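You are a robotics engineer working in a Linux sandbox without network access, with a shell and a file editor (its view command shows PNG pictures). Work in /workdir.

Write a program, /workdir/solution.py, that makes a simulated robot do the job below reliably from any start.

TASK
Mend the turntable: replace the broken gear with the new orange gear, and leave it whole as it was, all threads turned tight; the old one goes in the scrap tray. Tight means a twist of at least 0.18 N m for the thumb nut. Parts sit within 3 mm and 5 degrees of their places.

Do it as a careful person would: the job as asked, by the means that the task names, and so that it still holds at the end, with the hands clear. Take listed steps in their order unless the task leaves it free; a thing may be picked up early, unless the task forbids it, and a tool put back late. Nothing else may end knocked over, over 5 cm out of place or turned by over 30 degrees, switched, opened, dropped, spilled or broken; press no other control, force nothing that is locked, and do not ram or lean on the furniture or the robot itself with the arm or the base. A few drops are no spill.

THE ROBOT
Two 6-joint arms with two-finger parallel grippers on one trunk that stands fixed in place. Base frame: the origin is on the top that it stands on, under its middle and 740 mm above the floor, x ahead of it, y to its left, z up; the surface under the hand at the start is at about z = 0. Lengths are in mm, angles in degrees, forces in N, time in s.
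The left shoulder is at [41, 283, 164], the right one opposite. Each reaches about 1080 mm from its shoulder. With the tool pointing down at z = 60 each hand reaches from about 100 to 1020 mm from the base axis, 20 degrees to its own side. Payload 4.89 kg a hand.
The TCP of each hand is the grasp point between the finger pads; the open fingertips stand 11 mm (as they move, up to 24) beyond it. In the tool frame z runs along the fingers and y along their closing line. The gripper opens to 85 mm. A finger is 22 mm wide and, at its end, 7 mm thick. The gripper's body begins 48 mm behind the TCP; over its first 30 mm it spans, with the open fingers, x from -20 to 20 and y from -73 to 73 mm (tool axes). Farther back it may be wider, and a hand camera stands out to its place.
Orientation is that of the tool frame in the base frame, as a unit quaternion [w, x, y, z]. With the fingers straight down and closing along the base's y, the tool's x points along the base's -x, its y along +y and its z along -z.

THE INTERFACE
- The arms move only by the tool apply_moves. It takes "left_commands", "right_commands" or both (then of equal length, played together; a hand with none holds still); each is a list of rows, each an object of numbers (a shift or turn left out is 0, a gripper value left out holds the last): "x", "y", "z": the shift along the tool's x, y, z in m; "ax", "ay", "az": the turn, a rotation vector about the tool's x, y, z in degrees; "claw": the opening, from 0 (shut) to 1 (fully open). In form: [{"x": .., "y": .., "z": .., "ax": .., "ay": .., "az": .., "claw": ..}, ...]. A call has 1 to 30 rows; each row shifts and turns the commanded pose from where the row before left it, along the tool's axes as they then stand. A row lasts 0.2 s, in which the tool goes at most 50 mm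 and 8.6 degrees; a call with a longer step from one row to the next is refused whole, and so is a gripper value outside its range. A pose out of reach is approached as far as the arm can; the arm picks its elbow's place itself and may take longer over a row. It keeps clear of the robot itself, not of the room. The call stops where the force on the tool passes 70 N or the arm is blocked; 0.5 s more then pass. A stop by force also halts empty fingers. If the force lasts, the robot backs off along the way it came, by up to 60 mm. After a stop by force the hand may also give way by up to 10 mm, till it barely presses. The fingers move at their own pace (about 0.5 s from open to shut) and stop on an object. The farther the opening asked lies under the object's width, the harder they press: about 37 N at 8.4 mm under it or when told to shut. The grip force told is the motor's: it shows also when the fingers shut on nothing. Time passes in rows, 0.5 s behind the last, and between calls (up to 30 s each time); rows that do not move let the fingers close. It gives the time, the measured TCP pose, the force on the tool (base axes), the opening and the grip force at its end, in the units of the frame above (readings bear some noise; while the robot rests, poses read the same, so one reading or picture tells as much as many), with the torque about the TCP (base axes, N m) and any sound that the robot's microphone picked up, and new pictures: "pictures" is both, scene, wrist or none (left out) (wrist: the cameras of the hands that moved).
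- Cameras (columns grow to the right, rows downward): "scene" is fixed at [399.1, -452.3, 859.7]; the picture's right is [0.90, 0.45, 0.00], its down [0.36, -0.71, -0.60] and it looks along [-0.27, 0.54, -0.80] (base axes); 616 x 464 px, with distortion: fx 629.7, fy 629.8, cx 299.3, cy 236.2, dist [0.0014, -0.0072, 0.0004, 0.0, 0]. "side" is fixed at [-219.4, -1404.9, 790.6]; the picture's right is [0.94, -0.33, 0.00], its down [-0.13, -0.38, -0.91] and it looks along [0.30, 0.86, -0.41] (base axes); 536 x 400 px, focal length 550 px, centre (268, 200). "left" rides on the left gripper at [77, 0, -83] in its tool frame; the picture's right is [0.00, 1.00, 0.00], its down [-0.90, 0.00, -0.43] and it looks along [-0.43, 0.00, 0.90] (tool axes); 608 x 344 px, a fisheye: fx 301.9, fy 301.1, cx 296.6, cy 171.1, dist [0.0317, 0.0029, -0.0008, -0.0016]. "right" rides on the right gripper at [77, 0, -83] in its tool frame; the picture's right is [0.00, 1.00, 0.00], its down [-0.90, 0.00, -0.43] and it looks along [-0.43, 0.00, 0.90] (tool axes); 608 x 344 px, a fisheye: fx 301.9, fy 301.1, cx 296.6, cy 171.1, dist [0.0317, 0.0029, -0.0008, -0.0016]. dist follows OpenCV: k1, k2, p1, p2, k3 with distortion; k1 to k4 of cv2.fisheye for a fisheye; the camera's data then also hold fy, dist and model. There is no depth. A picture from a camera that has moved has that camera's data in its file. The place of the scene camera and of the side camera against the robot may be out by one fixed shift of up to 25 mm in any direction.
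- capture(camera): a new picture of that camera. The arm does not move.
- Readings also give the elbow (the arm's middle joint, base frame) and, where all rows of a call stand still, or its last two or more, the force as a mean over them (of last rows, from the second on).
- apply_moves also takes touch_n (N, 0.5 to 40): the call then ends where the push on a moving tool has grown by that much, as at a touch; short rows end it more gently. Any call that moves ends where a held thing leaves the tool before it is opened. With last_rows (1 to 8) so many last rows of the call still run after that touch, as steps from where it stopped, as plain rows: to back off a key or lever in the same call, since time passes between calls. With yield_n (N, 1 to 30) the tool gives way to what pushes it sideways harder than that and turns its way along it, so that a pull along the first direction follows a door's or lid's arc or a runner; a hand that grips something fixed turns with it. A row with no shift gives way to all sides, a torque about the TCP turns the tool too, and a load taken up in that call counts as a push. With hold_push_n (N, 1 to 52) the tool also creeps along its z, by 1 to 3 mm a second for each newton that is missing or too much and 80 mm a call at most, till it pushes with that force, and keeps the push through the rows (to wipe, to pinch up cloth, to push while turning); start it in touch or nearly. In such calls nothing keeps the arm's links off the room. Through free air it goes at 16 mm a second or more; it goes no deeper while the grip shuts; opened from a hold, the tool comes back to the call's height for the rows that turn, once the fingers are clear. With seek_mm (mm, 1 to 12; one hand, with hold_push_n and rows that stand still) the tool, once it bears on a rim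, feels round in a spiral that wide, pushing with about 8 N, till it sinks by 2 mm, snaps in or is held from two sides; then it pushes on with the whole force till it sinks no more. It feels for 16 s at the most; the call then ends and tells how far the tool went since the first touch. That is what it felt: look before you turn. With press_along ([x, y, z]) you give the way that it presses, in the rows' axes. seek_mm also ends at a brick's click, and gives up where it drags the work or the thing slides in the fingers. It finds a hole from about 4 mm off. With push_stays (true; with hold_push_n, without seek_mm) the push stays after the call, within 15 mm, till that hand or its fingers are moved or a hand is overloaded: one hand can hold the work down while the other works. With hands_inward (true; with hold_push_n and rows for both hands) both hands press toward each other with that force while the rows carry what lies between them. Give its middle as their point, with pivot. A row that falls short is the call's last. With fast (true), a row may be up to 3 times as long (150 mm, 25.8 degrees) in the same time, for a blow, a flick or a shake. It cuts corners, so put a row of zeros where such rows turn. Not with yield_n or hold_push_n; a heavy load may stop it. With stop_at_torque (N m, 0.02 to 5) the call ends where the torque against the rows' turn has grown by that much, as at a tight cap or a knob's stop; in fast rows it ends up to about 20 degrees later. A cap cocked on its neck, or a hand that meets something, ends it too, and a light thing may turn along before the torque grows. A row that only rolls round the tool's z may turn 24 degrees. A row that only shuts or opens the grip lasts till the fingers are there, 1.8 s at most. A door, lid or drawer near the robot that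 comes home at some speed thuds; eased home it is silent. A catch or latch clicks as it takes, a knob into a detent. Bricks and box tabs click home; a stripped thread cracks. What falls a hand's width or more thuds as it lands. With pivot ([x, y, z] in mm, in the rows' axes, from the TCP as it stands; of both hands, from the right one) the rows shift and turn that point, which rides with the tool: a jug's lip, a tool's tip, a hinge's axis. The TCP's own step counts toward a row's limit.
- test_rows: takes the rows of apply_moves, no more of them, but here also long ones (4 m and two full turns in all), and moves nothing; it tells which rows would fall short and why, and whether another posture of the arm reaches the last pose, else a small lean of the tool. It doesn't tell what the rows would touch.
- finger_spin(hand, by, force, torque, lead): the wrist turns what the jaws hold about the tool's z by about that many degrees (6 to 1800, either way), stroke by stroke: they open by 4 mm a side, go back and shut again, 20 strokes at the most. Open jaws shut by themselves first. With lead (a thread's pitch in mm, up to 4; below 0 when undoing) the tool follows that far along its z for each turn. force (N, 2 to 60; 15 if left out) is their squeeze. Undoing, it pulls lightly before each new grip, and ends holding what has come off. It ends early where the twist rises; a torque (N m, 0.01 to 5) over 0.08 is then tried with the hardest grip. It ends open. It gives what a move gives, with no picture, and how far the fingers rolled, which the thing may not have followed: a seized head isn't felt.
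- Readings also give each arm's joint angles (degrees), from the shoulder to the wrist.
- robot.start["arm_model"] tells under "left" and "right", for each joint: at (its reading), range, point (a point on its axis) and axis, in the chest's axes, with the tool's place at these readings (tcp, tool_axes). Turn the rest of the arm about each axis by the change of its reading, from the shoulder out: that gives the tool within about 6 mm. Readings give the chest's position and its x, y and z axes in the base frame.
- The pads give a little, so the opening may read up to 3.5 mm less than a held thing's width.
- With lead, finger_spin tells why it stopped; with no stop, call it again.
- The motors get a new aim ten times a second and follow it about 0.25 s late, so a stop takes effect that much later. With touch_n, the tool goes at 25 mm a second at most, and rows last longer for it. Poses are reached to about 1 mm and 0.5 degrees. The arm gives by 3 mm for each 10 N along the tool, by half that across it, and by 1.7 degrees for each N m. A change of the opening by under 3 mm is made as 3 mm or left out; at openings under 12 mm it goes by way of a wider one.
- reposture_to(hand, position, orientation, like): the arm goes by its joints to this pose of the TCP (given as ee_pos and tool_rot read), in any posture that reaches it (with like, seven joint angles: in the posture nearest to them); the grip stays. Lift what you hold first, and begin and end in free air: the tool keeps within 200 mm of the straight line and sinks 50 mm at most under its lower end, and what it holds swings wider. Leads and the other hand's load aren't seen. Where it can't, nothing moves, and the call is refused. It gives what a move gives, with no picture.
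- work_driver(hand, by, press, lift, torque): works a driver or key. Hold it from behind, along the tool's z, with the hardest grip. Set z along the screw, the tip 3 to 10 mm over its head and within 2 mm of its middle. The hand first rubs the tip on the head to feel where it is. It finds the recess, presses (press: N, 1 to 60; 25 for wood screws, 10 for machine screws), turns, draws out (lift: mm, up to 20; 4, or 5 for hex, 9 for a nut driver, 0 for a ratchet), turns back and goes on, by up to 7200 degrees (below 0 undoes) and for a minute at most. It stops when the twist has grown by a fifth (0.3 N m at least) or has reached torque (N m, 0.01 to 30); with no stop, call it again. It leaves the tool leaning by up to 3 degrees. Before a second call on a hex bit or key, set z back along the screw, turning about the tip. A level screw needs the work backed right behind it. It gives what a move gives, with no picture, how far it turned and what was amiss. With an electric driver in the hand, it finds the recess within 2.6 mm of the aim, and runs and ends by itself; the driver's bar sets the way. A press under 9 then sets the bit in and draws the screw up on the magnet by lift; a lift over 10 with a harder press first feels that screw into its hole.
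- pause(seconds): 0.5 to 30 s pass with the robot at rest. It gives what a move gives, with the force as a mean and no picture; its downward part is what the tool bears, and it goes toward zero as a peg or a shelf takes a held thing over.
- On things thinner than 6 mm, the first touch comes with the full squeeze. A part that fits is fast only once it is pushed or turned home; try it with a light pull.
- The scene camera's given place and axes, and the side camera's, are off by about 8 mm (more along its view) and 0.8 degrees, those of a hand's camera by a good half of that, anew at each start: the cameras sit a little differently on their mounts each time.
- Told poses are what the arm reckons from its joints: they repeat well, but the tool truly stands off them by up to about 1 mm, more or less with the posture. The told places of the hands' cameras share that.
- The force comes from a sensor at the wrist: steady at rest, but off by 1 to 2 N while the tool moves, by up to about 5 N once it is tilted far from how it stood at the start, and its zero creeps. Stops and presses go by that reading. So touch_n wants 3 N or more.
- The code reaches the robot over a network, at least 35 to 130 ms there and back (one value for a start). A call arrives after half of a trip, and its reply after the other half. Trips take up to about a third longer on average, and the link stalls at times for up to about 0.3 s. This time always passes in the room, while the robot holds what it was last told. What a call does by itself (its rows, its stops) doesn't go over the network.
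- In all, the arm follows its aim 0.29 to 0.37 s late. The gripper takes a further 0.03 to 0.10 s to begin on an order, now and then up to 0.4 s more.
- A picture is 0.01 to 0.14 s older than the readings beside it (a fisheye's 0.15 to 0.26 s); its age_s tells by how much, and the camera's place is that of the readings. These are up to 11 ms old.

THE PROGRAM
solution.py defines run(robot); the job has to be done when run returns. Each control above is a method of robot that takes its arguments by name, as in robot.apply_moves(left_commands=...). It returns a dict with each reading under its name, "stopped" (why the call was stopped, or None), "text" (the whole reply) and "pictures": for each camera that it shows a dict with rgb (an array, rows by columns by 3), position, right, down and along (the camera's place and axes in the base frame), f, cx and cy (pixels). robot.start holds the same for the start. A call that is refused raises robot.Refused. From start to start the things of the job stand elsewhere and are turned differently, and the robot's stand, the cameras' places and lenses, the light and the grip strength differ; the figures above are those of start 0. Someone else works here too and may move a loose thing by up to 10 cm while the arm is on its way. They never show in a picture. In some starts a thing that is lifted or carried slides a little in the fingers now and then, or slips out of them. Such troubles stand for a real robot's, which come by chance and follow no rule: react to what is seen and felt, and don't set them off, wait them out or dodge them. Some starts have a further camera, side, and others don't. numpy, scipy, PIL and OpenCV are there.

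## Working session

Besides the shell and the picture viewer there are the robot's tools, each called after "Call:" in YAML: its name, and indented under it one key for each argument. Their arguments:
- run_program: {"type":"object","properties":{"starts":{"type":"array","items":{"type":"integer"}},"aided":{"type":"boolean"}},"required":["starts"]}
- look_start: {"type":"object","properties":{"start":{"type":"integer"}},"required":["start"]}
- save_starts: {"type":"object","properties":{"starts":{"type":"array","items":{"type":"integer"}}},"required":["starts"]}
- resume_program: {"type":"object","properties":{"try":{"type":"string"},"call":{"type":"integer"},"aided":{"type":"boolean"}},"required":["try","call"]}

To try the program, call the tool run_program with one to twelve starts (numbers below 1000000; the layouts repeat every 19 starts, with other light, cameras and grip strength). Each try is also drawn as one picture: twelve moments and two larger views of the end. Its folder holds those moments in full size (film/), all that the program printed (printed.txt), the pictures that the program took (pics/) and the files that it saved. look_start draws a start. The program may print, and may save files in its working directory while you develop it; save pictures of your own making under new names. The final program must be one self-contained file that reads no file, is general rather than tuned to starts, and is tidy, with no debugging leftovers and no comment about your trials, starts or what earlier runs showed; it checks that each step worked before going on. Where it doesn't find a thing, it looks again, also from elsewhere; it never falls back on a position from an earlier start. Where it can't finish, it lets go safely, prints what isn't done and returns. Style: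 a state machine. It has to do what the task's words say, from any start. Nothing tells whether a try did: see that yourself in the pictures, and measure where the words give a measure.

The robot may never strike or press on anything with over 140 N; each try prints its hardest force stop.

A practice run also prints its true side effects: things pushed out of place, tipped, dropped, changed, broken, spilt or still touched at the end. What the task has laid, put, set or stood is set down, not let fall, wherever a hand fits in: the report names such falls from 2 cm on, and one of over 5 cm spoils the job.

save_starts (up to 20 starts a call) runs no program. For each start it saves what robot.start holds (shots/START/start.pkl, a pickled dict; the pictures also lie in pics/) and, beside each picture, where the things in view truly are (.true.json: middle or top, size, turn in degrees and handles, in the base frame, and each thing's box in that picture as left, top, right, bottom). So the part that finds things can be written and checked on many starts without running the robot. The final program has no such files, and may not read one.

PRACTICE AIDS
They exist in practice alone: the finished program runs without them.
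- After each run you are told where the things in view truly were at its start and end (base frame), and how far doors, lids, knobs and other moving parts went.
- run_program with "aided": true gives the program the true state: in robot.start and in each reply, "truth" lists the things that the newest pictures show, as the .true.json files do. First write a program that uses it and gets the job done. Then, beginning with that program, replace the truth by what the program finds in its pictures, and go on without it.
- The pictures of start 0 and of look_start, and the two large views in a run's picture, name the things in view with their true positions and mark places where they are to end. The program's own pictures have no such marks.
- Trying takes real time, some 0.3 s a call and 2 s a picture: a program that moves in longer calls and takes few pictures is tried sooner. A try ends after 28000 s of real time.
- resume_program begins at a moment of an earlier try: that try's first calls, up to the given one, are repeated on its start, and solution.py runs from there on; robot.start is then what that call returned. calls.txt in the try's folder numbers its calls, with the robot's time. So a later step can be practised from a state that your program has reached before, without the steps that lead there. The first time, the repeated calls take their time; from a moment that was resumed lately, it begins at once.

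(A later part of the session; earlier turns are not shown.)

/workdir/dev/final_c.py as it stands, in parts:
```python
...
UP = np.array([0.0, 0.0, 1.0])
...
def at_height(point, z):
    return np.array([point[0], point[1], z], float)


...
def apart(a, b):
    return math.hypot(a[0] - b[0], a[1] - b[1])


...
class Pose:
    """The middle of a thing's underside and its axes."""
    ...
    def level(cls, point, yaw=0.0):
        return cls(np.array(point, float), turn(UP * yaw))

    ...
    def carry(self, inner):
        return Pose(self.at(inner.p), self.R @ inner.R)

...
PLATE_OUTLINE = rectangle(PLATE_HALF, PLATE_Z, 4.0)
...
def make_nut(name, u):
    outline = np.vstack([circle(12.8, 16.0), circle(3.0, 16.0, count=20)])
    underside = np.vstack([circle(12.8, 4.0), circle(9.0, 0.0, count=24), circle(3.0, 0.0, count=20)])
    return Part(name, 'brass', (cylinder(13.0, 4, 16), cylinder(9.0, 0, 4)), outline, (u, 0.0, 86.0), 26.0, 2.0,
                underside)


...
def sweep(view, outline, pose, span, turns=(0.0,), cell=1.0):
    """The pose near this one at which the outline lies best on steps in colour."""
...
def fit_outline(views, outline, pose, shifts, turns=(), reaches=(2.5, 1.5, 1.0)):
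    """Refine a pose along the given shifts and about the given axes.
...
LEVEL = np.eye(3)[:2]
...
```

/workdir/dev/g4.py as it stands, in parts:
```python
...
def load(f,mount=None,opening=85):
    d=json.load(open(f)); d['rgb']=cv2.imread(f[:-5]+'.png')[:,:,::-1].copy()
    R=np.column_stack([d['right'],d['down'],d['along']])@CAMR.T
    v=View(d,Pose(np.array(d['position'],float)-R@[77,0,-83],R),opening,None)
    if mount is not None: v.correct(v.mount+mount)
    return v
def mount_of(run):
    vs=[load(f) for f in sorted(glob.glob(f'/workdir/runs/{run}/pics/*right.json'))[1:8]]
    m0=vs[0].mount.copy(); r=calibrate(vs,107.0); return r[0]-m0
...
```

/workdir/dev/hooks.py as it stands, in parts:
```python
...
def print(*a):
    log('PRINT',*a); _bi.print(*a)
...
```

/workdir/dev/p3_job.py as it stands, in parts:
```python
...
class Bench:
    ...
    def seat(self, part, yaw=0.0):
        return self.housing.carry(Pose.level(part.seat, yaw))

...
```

View /workdir/runs/035_start107/film.png

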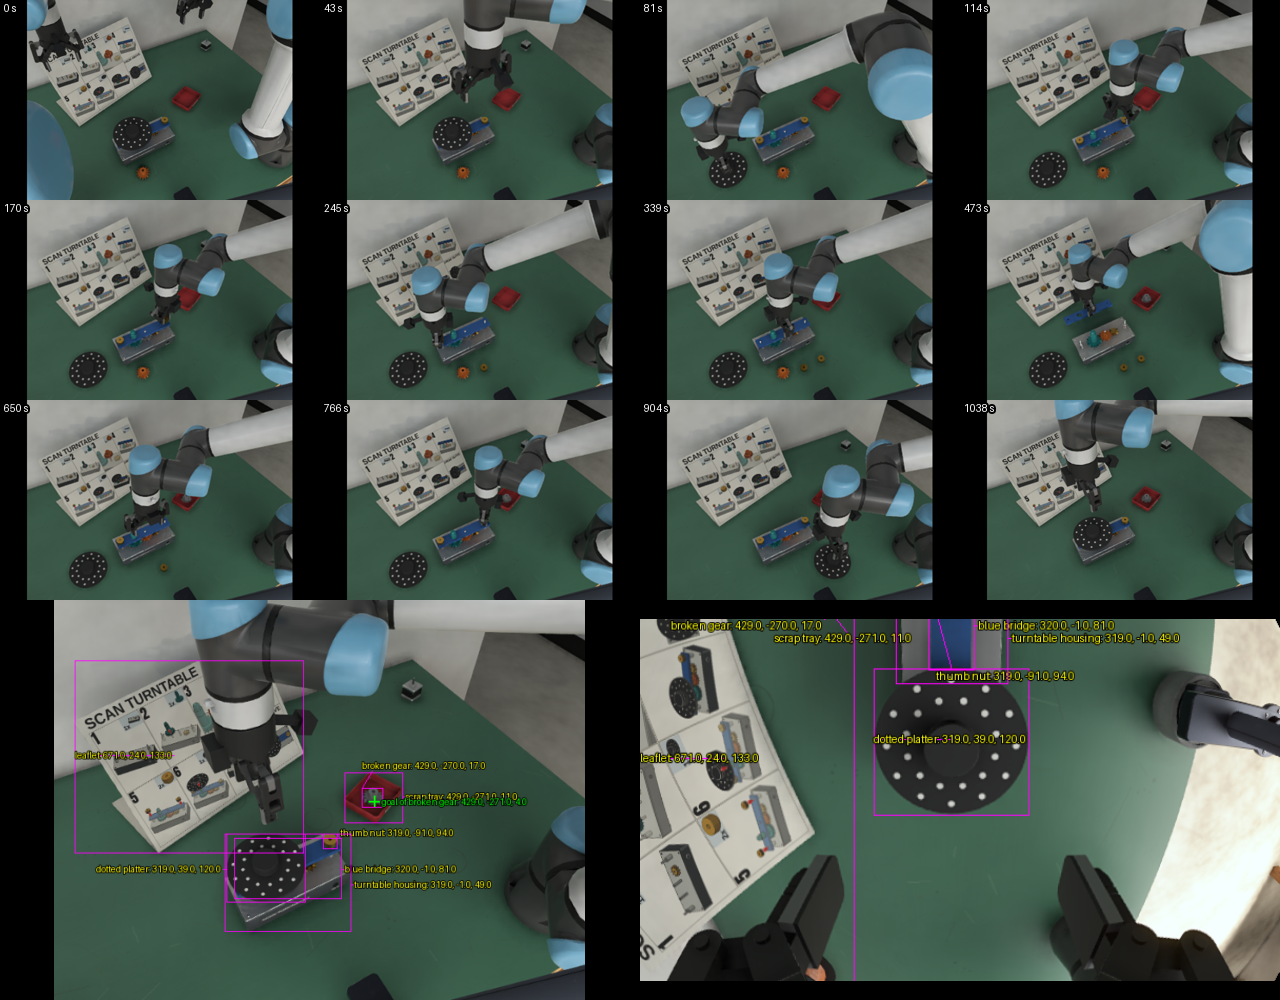

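```bash
cd /workdir/dev; cat > g9.py <<'E'
from g4 import *
from sv import crop
import sys
tiles=[]
for run in sorted(os.path.basename(d) for d in glob.glob(f'/workdir/runs/{sys.argv[1]}_start*')):
    fs=sorted(glob.glob(f'/workdir/runs/{run}/film/*.png'))
    last=sorted(glob.glob(f'/workdir/runs/{run}/pics/*right.json'))
    m=mount_of(run)
    vs=[load(f,m) for f in last[-8:]]
    best=None
    for a,b in zip(vs,vs[1:]):
        if abs(a.tool.p[2]-173)<3 and abs(b.tool.p[2]-173)<3 and 70<apart(a.tool.p,b.tool.p)<90: best=(a,b)
    h=Pose.level(at_height((best[0].tool.p+best[1].tool.p)/2,0),90)
    h=sweep(best[0],PLATE_OUTLINE,h,6,np.arange(-2,3)); h,s=fit_outline(best,PLATE_OUTLINE,h,LEVEL,UP)
    out=[]
    for u in (90,-90):
        nut=make_nut('n',u); seat=h.carry(Pose.level(nut.seat))
        p,sh=max((fit_outline(best,nut.outline,Pose(seat.p+UP*z,seat.R),np.eye(3)) for z in (0,3,6,12)),key=lambda f:f[1])
        out.append(((p.p-seat.p).round(1).tolist(),round(sh,2)))
    print(run,out)
E
python3 g9.py 035
```

```text
035_start105 [([-0.1, -0.1, 0.1], np.float64(0.96)), ([-0.0, -0.2, -0.1], np.float64(0.97))]
035_start106 [([-0.0, 0.1, 0.3], np.float64(0.96)), ([0.1, -0.2, -0.0], np.float64(0.97))]
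035_start107 [([0.2, -0.5, 0.7], np.float64(0.95)), ([-0.1, 0.3, 0.6], np.float64(0.98))]
035_start108 [([-0.2, 0.1, 0.1], np.float64(0.99)), ([-0.1, -0.4, -0.2], np.float64(0.97))]
035_start109 [([-0.1, -0.3, 0.6], np.float64(0.99)), ([-0.1, 0.3, 0.7], np.float64(0.99))]
035_start110 [([-0.0, -0.2, 0.7], np.float64(0.98)), ([-0.3, -0.1, 0.4], np.float64(0.96))]
035_start111 [([0.0, 0.0, 0.2], np.float64(0.99)), ([-0.2, -0.3, -0.1], np.float64(0.95))]
035_start112 [([-0.1, -0.1, 0.3], np.float64(0.99)), ([-0.2, 0.0, 0.2], np.float64(0.96))]
035_start113 [([0.0, 0.3, -0.5], np.float64(0.97)), ([0.1, -0.3, -0.2], np.float64(0.98))]
035_start114 [([0.0, -0.0, 0.2], np.float64(0.98)), ([0.1, -0.1, 0.3], np.float64(0.95))]
035_start115 [([0.0, 0.1, -0.0], np.float64(0.93)), ([-0.0, -0.3, -0.1], np.float64(0.98))]
035_start116 [([-0.2, -0.2, 0.2], np.float64(0.99)), ([-0.2, -0.2, 0.2], np.float64(0.99))]
```

Call:
run_program:
  starts: [117,118,119,120,121,122,123,124,125,126,127,128]

```text
start 117: the program ran to its end; ended at 848 s after 403 calls; force stops 0; side effects: none; picture: runs/036_start117/film.png
truly, at the start (base frame, mm): teal gear middle [220.0, 190.0, 85.0], turned -90.0 degrees; orange gear middle [259.0, 347.0, 13.0], turned -142.0 degrees; blue bridge middle [220.0, 150.0, 82.0], turned -90.0 degrees; dotted platter middle [220.0, 190.0, 120.0], turned -90.0 degrees; thumb nut middle [220.0, 240.0, 94.0], turned -90.0 degrees; thumb nut middle [220.0, 60.0, 94.0], turned -90.0 degrees; broken gear middle [220.0, 143.0, 63.0], turned -90.0 degrees; scrap tray top [277.0, -88.0, 4.0], turned -110.0 degrees; leaflet middle [483.0, 257.0, 133.0], turned -91.0 degrees; filament spool middle [570.0, 710.0, 32.0], turned -90.0 degrees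; scrap tray middle [277.0, -88.0, 11.0], turned -110.0 degrees; turntable housing middle [220.0, 150.0, 49.0], turned -90.0 degrees
truly, at the end (base frame, mm): teal gear middle [220.0, 190.0, 85.0], turned -90.0 degrees; orange gear middle [220.0, 143.0, 63.0], turned -143.0 degrees; blue bridge middle [220.0, 150.0, 81.0], turned -90.0 degrees; dotted platter middle [220.0, 190.0, 120.0], turned -90.0 degrees; thumb nut middle [221.0, 240.0, 94.0], turned 3.0 degrees; thumb nut middle [220.0, 60.0, 94.0], turned -10.0 degrees; broken gear middle [277.0, -90.0, 17.0], turned -90.0 degrees; scrap tray top [277.0, -88.0, 4.0], turned -110.0 degrees; turntable housing middle [220.0, 150.0, 49.0], turned -90.0 degrees; leaflet middle [483.0, 257.0, 133.0], turned -91.0 degrees; scrap tray middle [277.0, -88.0, 11.0], turned -110.0 degrees

start 118: the program ran to its end; ended at 828 s after 399 calls; force stops 0; side effects: none; picture: runs/036_start118/film.png
truly, at the start (base frame, mm): teal gear middle [270.0, 190.0, 85.0], turned -90.0 degrees; orange gear middle [130.0, 304.0, 13.0], turned -179.0 degrees; blue bridge middle [270.0, 150.0, 82.0], turned -90.0 degrees; dotted platter middle [270.0, 190.0, 120.0], turned -90.0 degrees; thumb nut middle [270.0, 240.0, 94.0], turned -90.0 degrees; thumb nut middle [270.0, 60.0, 94.0], turned -90.0 degrees; broken gear middle [270.0, 143.0, 63.0], turned -90.0 degrees; scrap tray top [354.0, -194.0, 4.0], turned -74.0 degrees; leaflet middle [523.0, 206.0, 133.0], turned -91.0 degrees; filament spool middle [620.0, 710.0, 32.0], turned -90.0 degrees; turntable housing middle [270.0, 150.0, 49.0], turned -90.0 degrees; scrap tray middle [354.0, -194.0, 11.0], turned -74.0 degrees
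truly, at the end (base frame, mm): teal gear middle [269.0, 190.0, 85.0], turned -90.0 degrees; orange gear middle [269.0, 143.0, 63.0], turned -166.0 degrees; blue bridge middle [269.0, 149.0, 81.0], turned -90.0 degrees; dotted platter middle [269.0, 190.0, 120.0], turned -90.0 degrees; thumb nut middle [269.0, 240.0, 94.0], turned -104.0 degrees; thumb nut middle [269.0, 60.0, 94.0], turned -28.0 degrees; broken gear middle [355.0, -194.0, 17.0], turned -90.0 degrees; scrap tray top [354.0, -194.0, 4.0], turned -74.0 degrees; turntable housing middle [269.0, 150.0, 49.0], turned -90.0 degrees; leaflet middle [523.0, 206.0, 133.0], turned -91.0 degrees

start 119: the program ran to its end; ended at 853 s after 404 calls; force stops 0; side effects: none; picture: runs/036_start119/film.png
truly, at the start (base frame, mm): teal gear middle [220.0, 40.0, 85.0], turned -90.0 degrees; orange gear middle [293.0, 187.0, 13.0], turned -90.0 degrees; blue bridge middle [220.0, 0.0, 82.0], turned -90.0 degrees; dotted platter middle [220.0, 40.0, 120.0], turned -90.0 degrees; thumb nut middle [220.0, -90.0, 94.0], turned -90.0 degrees; broken gear middle [220.0, -7.0, 63.0], turned -90.0 degrees; scrap tray top [166.0, -210.0, 4.0], turned -103.0 degrees; leaflet middle [496.0, -22.0, 133.0], turned -76.0 degrees; filament spool middle [570.0, 560.0, 32.0], turned -90.0 degrees
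truly, at the end (base frame, mm): teal gear middle [218.0, 39.0, 85.0], turned -90.0 degrees; orange gear middle [219.0, -8.0, 63.0], turned -89.0 degrees; blue bridge middle [219.0, -1.0, 81.0], turned -90.0 degrees; dotted platter middle [218.0, 39.0, 120.0], turned -90.0 degrees; thumb nut middle [219.0, -91.0, 94.0], turned -37.0 degrees; broken gear middle [168.0, -207.0, 17.0], turned -91.0 degrees; scrap tray top [167.0, -208.0, 4.0], turned -103.0 degrees; turntable housing middle [219.0, -1.0, 49.0], turned -90.0 degrees; leaflet middle [496.0, -22.0, 133.0], turned -76.0 degrees; scrap tray middle [167.0, -208.0, 11.0], turned -103.0 degrees

start 120: the program ran to its end; ended at 805 s after 402 calls; force stops 0; side effects: none; picture: runs/036_start120/film.png
truly, at the start (base frame, mm): teal gear middle [320.0, 90.0, 85.0], turned -90.0 degrees; orange gear middle [441.0, 109.0, 13.0], turned 62.0 degrees; blue bridge middle [320.0, 50.0, 82.0], turned -90.0 degrees; dotted platter middle [320.0, 90.0, 120.0], turned -90.0 degrees; thumb nut middle [320.0, 140.0, 94.0], turned -90.0 degrees; thumb nut middle [320.0, -40.0, 94.0], turned -90.0 degrees; broken gear middle [320.0, 43.0, 63.0], turned -90.0 degrees; scrap tray top [378.0, -149.0, 4.0], turned -166.0 degrees; leaflet middle [648.0, 30.0, 133.0], turned -106.0 degrees; scrap tray middle [378.0, -149.0, 11.0], turned -166.0 degrees; turntable housing middle [320.0, 50.0, 49.0], turned -90.0 degrees; stepper motor middle [700.0, -530.0, 31.0], turned -75.0 degrees; filament spool middle [670.0, 610.0, 32.0], turned -90.0 degrees
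truly, at the end (base frame, mm): teal gear middle [320.0, 89.0, 85.0], turned -90.0 degrees; orange gear middle [321.0, 42.0, 63.0], turned 91.0 degrees; blue bridge middle [320.0, 49.0, 81.0], turned -90.0 degrees; dotted platter middle [320.0, 89.0, 120.0], turned -90.0 degrees; thumb nut middle [320.0, 139.0, 94.0], turned -10.0 degrees; thumb nut middle [320.0, -41.0, 94.0], turned 2.0 degrees; broken gear middle [378.0, -148.0, 17.0], turned -90.0 degrees; scrap tray top [378.0, -149.0, 4.0], turned -166.0 degrees; turntable housing middle [320.0, 49.0, 49.0], turned -90.0 degrees; scrap tray middle [378.0, -149.0, 11.0], turned -166.0 degrees; leaflet middle [648.0, 30.0, 133.0], turned -106.0 degrees

start 121: the program ran to its end; ended at 867 s after 402 calls; force stops 0; side effects: none; picture: runs/036_start121/film.png
truly, at the start (base frame, mm): teal gear middle [270.0, 190.0, 85.0], turned -90.0 degrees; orange gear middle [315.0, 364.0, 13.0], turned -131.0 degrees; blue bridge middle [270.0, 150.0, 82.0], turned -90.0 degrees; dotted platter middle [270.0, 190.0, 120.0], turned -90.0 degrees; thumb nut middle [270.0, 240.0, 94.0], turned -90.0 degrees; thumb nut middle [270.0, 60.0, 94.0], turned -90.0 degrees; broken gear middle [270.0, 143.0, 63.0], turned -90.0 degrees; scrap tray top [417.0, -167.0, 4.0], turned -113.0 degrees; scrap tray middle [417.0, -167.0, 11.0], turned -113.0 degrees; leaflet middle [593.0, 205.0, 133.0], turned -108.0 degrees; filament spool middle [620.0, 710.0, 32.0], turned -90.0 degrees; turntable housing middle [270.0, 150.0, 49.0], turned -90.0 degrees
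truly, at the end (base frame, mm): teal gear middle [269.0, 191.0, 85.0], turned -90.0 degrees; orange gear middle [270.0, 144.0, 63.0], turned -140.0 degrees; blue bridge middle [270.0, 151.0, 81.0], turned -90.0 degrees; dotted platter middle [270.0, 191.0, 120.0], turned -90.0 degrees; thumb nut middle [269.0, 240.0, 94.0], turned -2.0 degrees; thumb nut middle [270.0, 60.0, 94.0], turned 17.0 degrees; broken gear middle [418.0, -168.0, 17.0], turned -90.0 degrees; scrap tray top [418.0, -167.0, 4.0], turned -113.0 degrees; turntable housing middle [269.0, 150.0, 49.0], turned -90.0 degrees; leaflet middle [593.0, 205.0, 133.0], turned -108.0 degrees

start 122: the program ran to its end; ended at 984 s after 458 calls; force stops 0; side effects: none; picture: runs/036_start122/film.png
truly, at the start (base frame, mm): teal gear middle [320.0, 90.0, 85.0], turned -90.0 degrees; orange gear middle [539.0, 299.0, 13.0], turned -60.0 degrees; blue bridge middle [320.0, 50.0, 82.0], turned -90.0 degrees; dotted platter middle [320.0, 90.0, 120.0], turned -90.0 degrees; thumb nut middle [320.0, 140.0, 94.0], turned -90.0 degrees; thumb nut middle [320.0, -40.0, 94.0], turned -90.0 degrees; broken gear middle [320.0, 43.0, 63.0], turned -90.0 degrees; scrap tray top [366.0, -142.0, 4.0], turned -62.0 degrees; leaflet middle [674.0, -56.0, 133.0], turned -92.0 degrees; scrap tray middle [366.0, -142.0, 11.0], turned -62.0 degrees; turntable housing middle [320.0, 50.0, 49.0], turned -90.0 degrees; filament spool middle [670.0, 610.0, 32.0], turned -90.0 degrees
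truly, at the end (base frame, mm): teal gear middle [319.0, 90.0, 85.0], turned -90.0 degrees; orange gear middle [319.0, 43.0, 63.0], turned -165.0 degrees; blue bridge middle [319.0, 50.0, 81.0], turned -90.0 degrees; dotted platter middle [319.0, 89.0, 120.0], turned -90.0 degrees; thumb nut middle [319.0, 140.0, 94.0], turned -26.0 degrees; thumb nut middle [319.0, -40.0, 94.0], turned -42.0 degrees; broken gear middle [364.0, -144.0, 17.0], turned -90.0 degrees; scrap tray top [366.0, -142.0, 4.0], turned -62.0 degrees; turntable housing middle [319.0, 50.0, 49.0], turned -90.0 degrees; scrap tray middle [366.0, -142.0, 11.0], turned -62.0 degrees; leaflet middle [674.0, -56.0, 133.0], turned -92.0 degrees
fit the bridge: the bridge slipped from the fingers

start 123: the program ran to its end; ended at 860 s after 425 calls; force stops 0; side effects: none; picture: runs/036_start123/film.png
truly, at the start (base frame, mm): teal gear middle [220.0, 90.0, 85.0], turned -90.0 degrees; orange gear middle [272.0, 286.0, 13.0], turned 53.0 degrees; blue bridge middle [220.0, 50.0, 82.0], turned -90.0 degrees; dotted platter middle [220.0, 90.0, 120.0], turned -90.0 degrees; thumb nut middle [220.0, 140.0, 94.0], turned -90.0 degrees; thumb nut middle [220.0, -40.0, 94.0], turned -90.0 degrees; broken gear middle [220.0, 43.0, 63.0], turned -90.0 degrees; scrap tray top [341.0, -241.0, 4.0], turned -117.0 degrees; leaflet middle [502.0, 70.0, 133.0], turned -87.0 degrees; scrap tray middle [341.0, -241.0, 11.0], turned -117.0 degrees; filament spool middle [570.0, 610.0, 32.0], turned -90.0 degrees
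truly, at the end (base frame, mm): teal gear middle [220.0, 90.0, 85.0], turned -91.0 degrees; orange gear middle [220.0, 43.0, 63.0], turned 90.0 degrees; blue bridge middle [220.0, 49.0, 81.0], turned -90.0 degrees; dotted platter middle [220.0, 89.0, 120.0], turned -90.0 degrees; thumb nut middle [220.0, 140.0, 94.0], turned -33.0 degrees; thumb nut middle [219.0, -40.0, 94.0], turned -32.0 degrees; broken gear middle [341.0, -243.0, 17.0], turned -90.0 degrees; scrap tray top [341.0, -241.0, 4.0], turned -117.0 degrees; turntable housing middle [219.0, 50.0, 49.0], turned -90.0 degrees; leaflet middle [502.0, 70.0, 133.0], turned -87.0 degrees

start 124: the program ran to its end; ended at 837 s after 411 calls; force stops 0; side effects: none; picture: runs/036_start124/film.png
truly, at the start (base frame, mm): teal gear middle [320.0, 240.0, 85.0], turned -90.0 degrees; orange gear middle [265.0, 393.0, 13.0], turned -126.0 degrees; blue bridge middle [320.0, 200.0, 82.0], turned -90.0 degrees; dotted platter middle [320.0, 240.0, 120.0], turned -90.0 degrees; thumb nut middle [320.0, 290.0, 94.0], turned -90.0 degrees; thumb nut middle [320.0, 110.0, 94.0], turned -90.0 degrees; broken gear middle [320.0, 193.0, 63.0], turned -90.0 degrees; scrap tray top [478.0, -87.0, 4.0], turned -69.0 degrees; leaflet middle [583.0, 228.0, 133.0], turned -71.0 degrees; scrap tray middle [478.0, -87.0, 11.0], turned -69.0 degrees; turntable housing middle [320.0, 200.0, 49.0], turned -90.0 degrees; filament spool middle [670.0, 760.0, 32.0], turned -90.0 degrees
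truly, at the end (base frame, mm): teal gear middle [320.0, 240.0, 85.0], turned -90.0 degrees; orange gear middle [320.0, 193.0, 63.0], turned -114.0 degrees; blue bridge middle [320.0, 200.0, 81.0], turned -90.0 degrees; dotted platter middle [320.0, 240.0, 120.0], turned -90.0 degrees; thumb nut middle [321.0, 290.0, 94.0], turned -29.0 degrees; thumb nut middle [319.0, 110.0, 94.0], turned -26.0 degrees; broken gear middle [481.0, -88.0, 17.0], turned -90.0 degrees; scrap tray top [478.0, -87.0, 4.0], turned -69.0 degrees; turntable housing middle [320.0, 200.0, 49.0], turned -90.0 degrees; leaflet middle [583.0, 228.0, 133.0], turned -71.0 degrees

start 125: the program ran to its end; ended at 816 s after 416 calls; force stops 0; side effects: none; picture: runs/036_start125/film.png
truly, at the start (base frame, mm): teal gear middle [320.0, 140.0, 85.0], turned -90.0 degrees; orange gear middle [262.0, 266.0, 13.0], turned 3.0 degrees; blue bridge middle [320.0, 100.0, 82.0], turned -90.0 degrees; dotted platter middle [320.0, 140.0, 120.0], turned -90.0 degrees; thumb nut middle [320.0, 190.0, 94.0], turned -90.0 degrees; thumb nut middle [320.0, 10.0, 94.0], turned -90.0 degrees; broken gear middle [320.0, 93.0, 63.0], turned -90.0 degrees; scrap tray top [278.0, -107.0, 4.0], turned -65.0 degrees; leaflet middle [637.0, -21.0, 133.0], turned -98.0 degrees; filament spool middle [670.0, 660.0, 32.0], turned -90.0 degrees; turntable housing middle [320.0, 100.0, 49.0], turned -90.0 degrees
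truly, at the end (base frame, mm): teal gear middle [320.0, 139.0, 85.0], turned -90.0 degrees; orange gear middle [320.0, 92.0, 63.0], turned 13.0 degrees; blue bridge middle [321.0, 99.0, 81.0], turned -90.0 degrees; dotted platter middle [320.0, 139.0, 120.0], turned -90.0 degrees; thumb nut middle [320.0, 189.0, 94.0], turned 37.0 degrees; thumb nut middle [320.0, 9.0, 94.0], turned -12.0 degrees; broken gear middle [278.0, -107.0, 17.0], turned -90.0 degrees; scrap tray top [278.0, -107.0, 4.0], turned -65.0 degrees; turntable housing middle [320.0, 99.0, 49.0], turned -90.0 degrees; scrap tray middle [278.0, -107.0, 11.0], turned -65.0 degrees; leaflet middle [637.0, -21.0, 133.0], turned -98.0 degrees

start 126: the program ran to its end; ended at 865 s after 402 calls; force stops 0; side effects: none; picture: runs/036_start126/film.png
truly, at the start (base frame, mm): teal gear middle [320.0, 40.0, 85.0], turned -90.0 degrees; orange gear middle [215.0, 57.0, 13.0], turned 151.0 degrees; blue bridge middle [320.0, 0.0, 82.0], turned -90.0 degrees; dotted platter middle [320.0, 40.0, 120.0], turned -90.0 degrees; thumb nut middle [320.0, -90.0, 94.0], turned -90.0 degrees; broken gear middle [320.0, -7.0, 63.0], turned -90.0 degrees; scrap tray top [429.0, -271.0, 4.0], turned -66.0 degrees; leaflet middle [671.0, 24.0, 133.0], turned -74.0 degrees; scrap tray middle [429.0, -271.0, 11.0], turned -66.0 degrees; turntable housing middle [320.0, 0.0, 49.0], turned -90.0 degrees
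truly, at the end (base frame, mm): teal gear middle [319.0, 39.0, 85.0], turned -91.0 degrees; orange gear middle [320.0, -9.0, 63.0], turned -144.0 degrees; blue bridge middle [319.0, -2.0, 81.0], turned -90.0 degrees; dotted platter middle [319.0, 39.0, 120.0], turned -90.0 degrees; thumb nut middle [320.0, -92.0, 94.0], turned -37.0 degrees; broken gear middle [433.0, -271.0, 17.0], turned -90.0 degrees; scrap tray top [429.0, -271.0, 4.0], turned -66.0 degrees; turntable housing middle [319.0, -2.0, 49.0], turned -90.0 degrees; leaflet middle [671.0, 24.0, 133.0], turned -74.0 degrees; scrap tray middle [429.0, -271.0, 11.0], turned -66.0 degrees

start 127: the program ran to its end; ended at 827 s after 401 calls; force stops 0; side effects: none; picture: runs/036_start127/film.png
truly, at the start (base frame, mm): teal gear middle [320.0, 140.0, 85.0], turned -90.0 degrees; orange gear middle [355.0, 317.0, 13.0], turned 129.0 degrees; blue bridge middle [320.0, 100.0, 82.0], turned -90.0 degrees; dotted platter middle [320.0, 140.0, 120.0], turned -90.0 degrees; thumb nut middle [320.0, 190.0, 94.0], turned -90.0 degrees; thumb nut middle [320.0, 10.0, 94.0], turned -90.0 degrees; broken gear middle [320.0, 93.0, 63.0], turned -90.0 degrees; scrap tray top [314.0, -192.0, 4.0], turned -56.0 degrees; leaflet middle [597.0, 10.0, 133.0], turned -92.0 degrees; scrap tray middle [314.0, -192.0, 11.0], turned -56.0 degrees; turntable housing middle [320.0, 100.0, 49.0], turned -90.0 degrees
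truly, at the end (base frame, mm): teal gear middle [319.0, 137.0, 85.0], turned -90.0 degrees; orange gear middle [320.0, 90.0, 63.0], turned 141.0 degrees; blue bridge middle [319.0, 97.0, 81.0], turned -89.0 degrees; dotted platter middle [320.0, 137.0, 120.0], turned -90.0 degrees; thumb nut middle [319.0, 187.0, 94.0], turned 3.0 degrees; thumb nut middle [320.0, 7.0, 94.0], turned -4.0 degrees; broken gear middle [312.0, -193.0, 17.0], turned -90.0 degrees; scrap tray top [314.0, -192.0, 4.0], turned -56.0 degrees; turntable housing middle [319.0, 97.0, 49.0], turned -90.0 degrees; leaflet middle [597.0, 10.0, 133.0], turned -92.0 degrees; scrap tray middle [314.0, -192.0, 11.0], turned -56.0 degrees

start 128: the program ran to its end; ended at 879 s after 413 calls; force stops 0; side effects: none; picture: runs/036_start128/film.png
truly, at the start (base frame, mm): teal gear middle [220.0, 140.0, 85.0], turned -90.0 degrees; orange gear middle [253.0, 319.0, 13.0], turned -49.0 degrees; blue bridge middle [220.0, 100.0, 82.0], turned -90.0 degrees; dotted platter middle [220.0, 140.0, 120.0], turned -90.0 degrees; thumb nut middle [220.0, 190.0, 94.0], turned -90.0 degrees; thumb nut middle [220.0, 10.0, 94.0], turned -90.0 degrees; broken gear middle [220.0, 93.0, 63.0], turned -90.0 degrees; scrap tray top [269.0, -127.0, 4.0], turned -87.0 degrees; leaflet middle [479.0, 51.0, 133.0], turned -81.0 degrees; filament spool middle [570.0, 660.0, 32.0], turned -90.0 degrees; scrap tray middle [269.0, -127.0, 11.0], turned -87.0 degrees
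truly, at the end (base frame, mm): teal gear middle [219.0, 139.0, 85.0], turned -90.0 degrees; orange gear middle [219.0, 92.0, 63.0], turned -38.0 degrees; blue bridge middle [219.0, 99.0, 81.0], turned -90.0 degrees; dotted platter middle [219.0, 139.0, 120.0], turned -90.0 degrees; thumb nut middle [219.0, 189.0, 94.0], turned 0.0 degrees; thumb nut middle [219.0, 9.0, 94.0], turned -11.0 degrees; broken gear middle [269.0, -130.0, 17.0], turned -91.0 degrees; scrap tray top [269.0, -127.0, 4.0], turned -87.0 degrees; turntable housing middle [219.0, 99.0, 49.0], turned -90.0 degrees; leaflet middle [479.0, 51.0, 133.0], turned -81.0 degrees; scrap tray middle [269.0, -127.0, 11.0], turned -87.0 degrees
```

```bash
cd /workdir/dev; python3 g9.py 036 | sed 's/np.float64//g'; cd ..; cmp solution.py runs/036_start128/solution.py && cmp solution.py runs/035_start105/solution.py && echo same-as-tested; grep -n "#" solution.py | grep -v "# -----"; grep -n -i "truth\|pickle\|open(\|imread\|imwrite\|trial\|debug\|time\.sleep" solution.py; cat runs/03[56]_start*/printed.txt
```

```text
036_start117 [([-0.1, -0.3, 0.6], (1.0)), ([0.0, 0.1, 0.5], (0.99))]
036_start118 [([-0.2, -0.3, 0.4], (0.71)), ([0.1, -0.5, -0.4], (0.86))]
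036_start119 [([0.0, -0.2, 0.2], (1.0)), ([-0.1, -0.1, 0.0], (0.97))]
036_start120 [([0.2, -0.3, 0.8], (0.98)), ([-0.1, 0.3, 0.9], (0.97))]
036_start121 [([-0.0, -0.2, 0.4], (0.98)), ([-0.0, -0.4, -0.2], (0.99))]
036_start122 [([0.2, 0.2, -0.1], (0.94)), ([-0.1, -0.4, -0.3], (0.98))]
036_start123 [([0.1, 0.1, -0.1], (0.99)), ([0.1, -0.1, -0.0], (1.0))]
036_start124 [([-0.2, -0.0, 0.1], (0.99)), ([-0.3, 0.0, 0.4], (1.0))]
036_start125 [([0.0, -0.3, 0.8], (0.99)), ([-0.1, 0.2, 0.8], (0.97))]
036_start126 [([-0.3, -0.3, 0.5], (0.96)), ([-0.4, -0.1, 0.1], (0.99))]
036_start127 [([-0.3, 0.3, -0.2], (0.96)), ([-0.2, 0.2, 0.1], (0.96))]
036_start128 [([-0.1, 0.0, -0.1], (0.96)), ([-0.1, -0.3, -0.1], (0.99))]
same-as-tested
18:# The turntable, along its bridge from the middle of the housing (u) and above the table (z).
92:# An outline is an array of rows: a point on an edge and the edge's outward normal.
120:# A solid is an array of points whose convex hull it is.
1702:            except (Stuck, ValueError) as trouble:  # a fit with nothing to work on raises ValueError
1884:                self.platter_yaw += 30  # the dots repeat twice as often as the hexagon
fit the platter: the platter slipped from the fingers
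fit the platter: the platter does not go home
fit the far nut: the fingers missed the far nut
fit the new gear: the fingers missed the new gear
fit the new gear: the fingers missed the new gear
fit the bridge: the bridge slipped from the fingers
```

View /workdir/runs/036_start122/film.png

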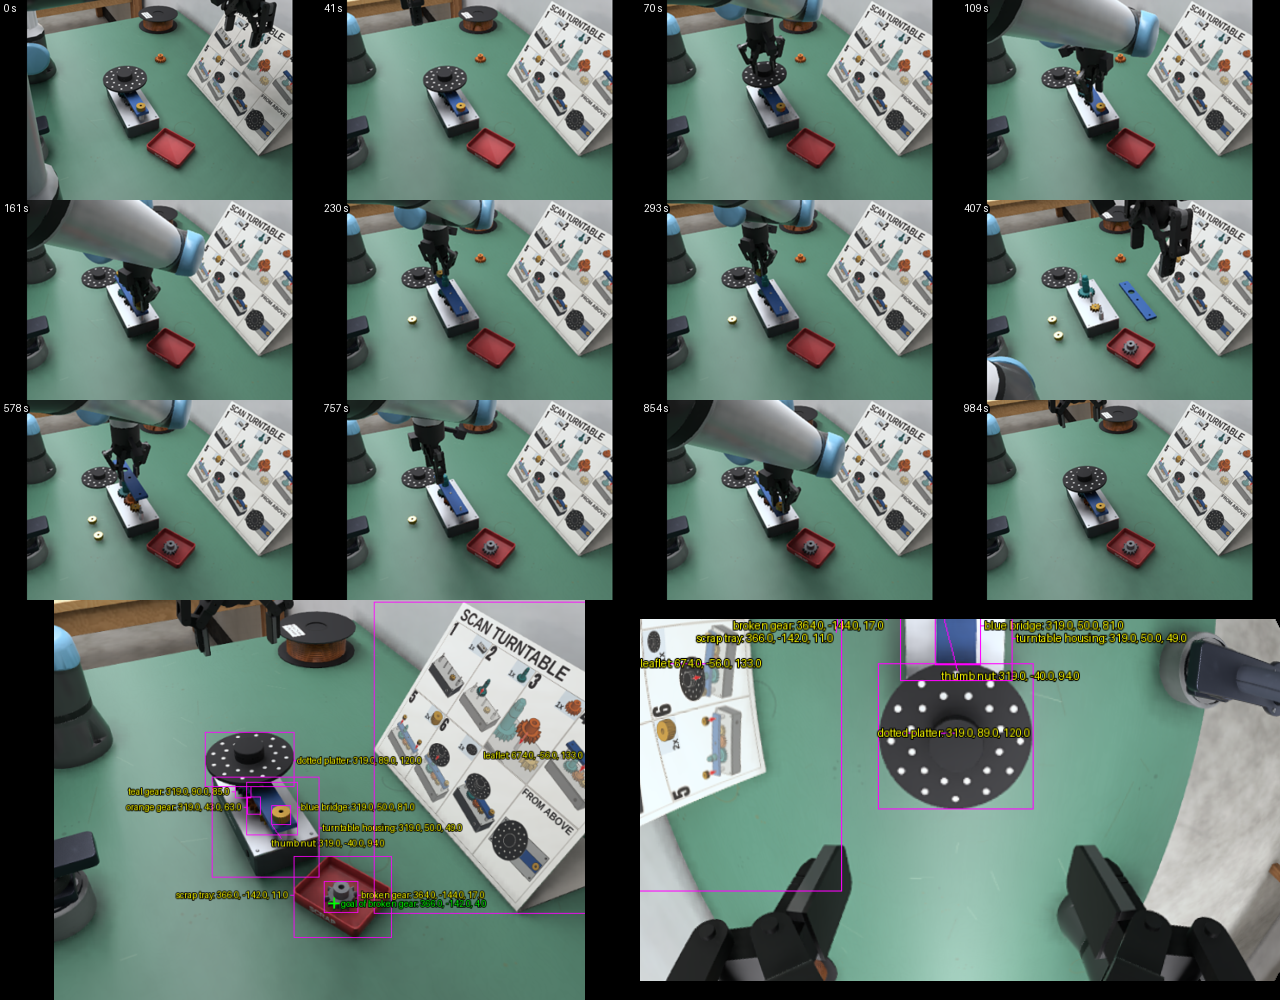

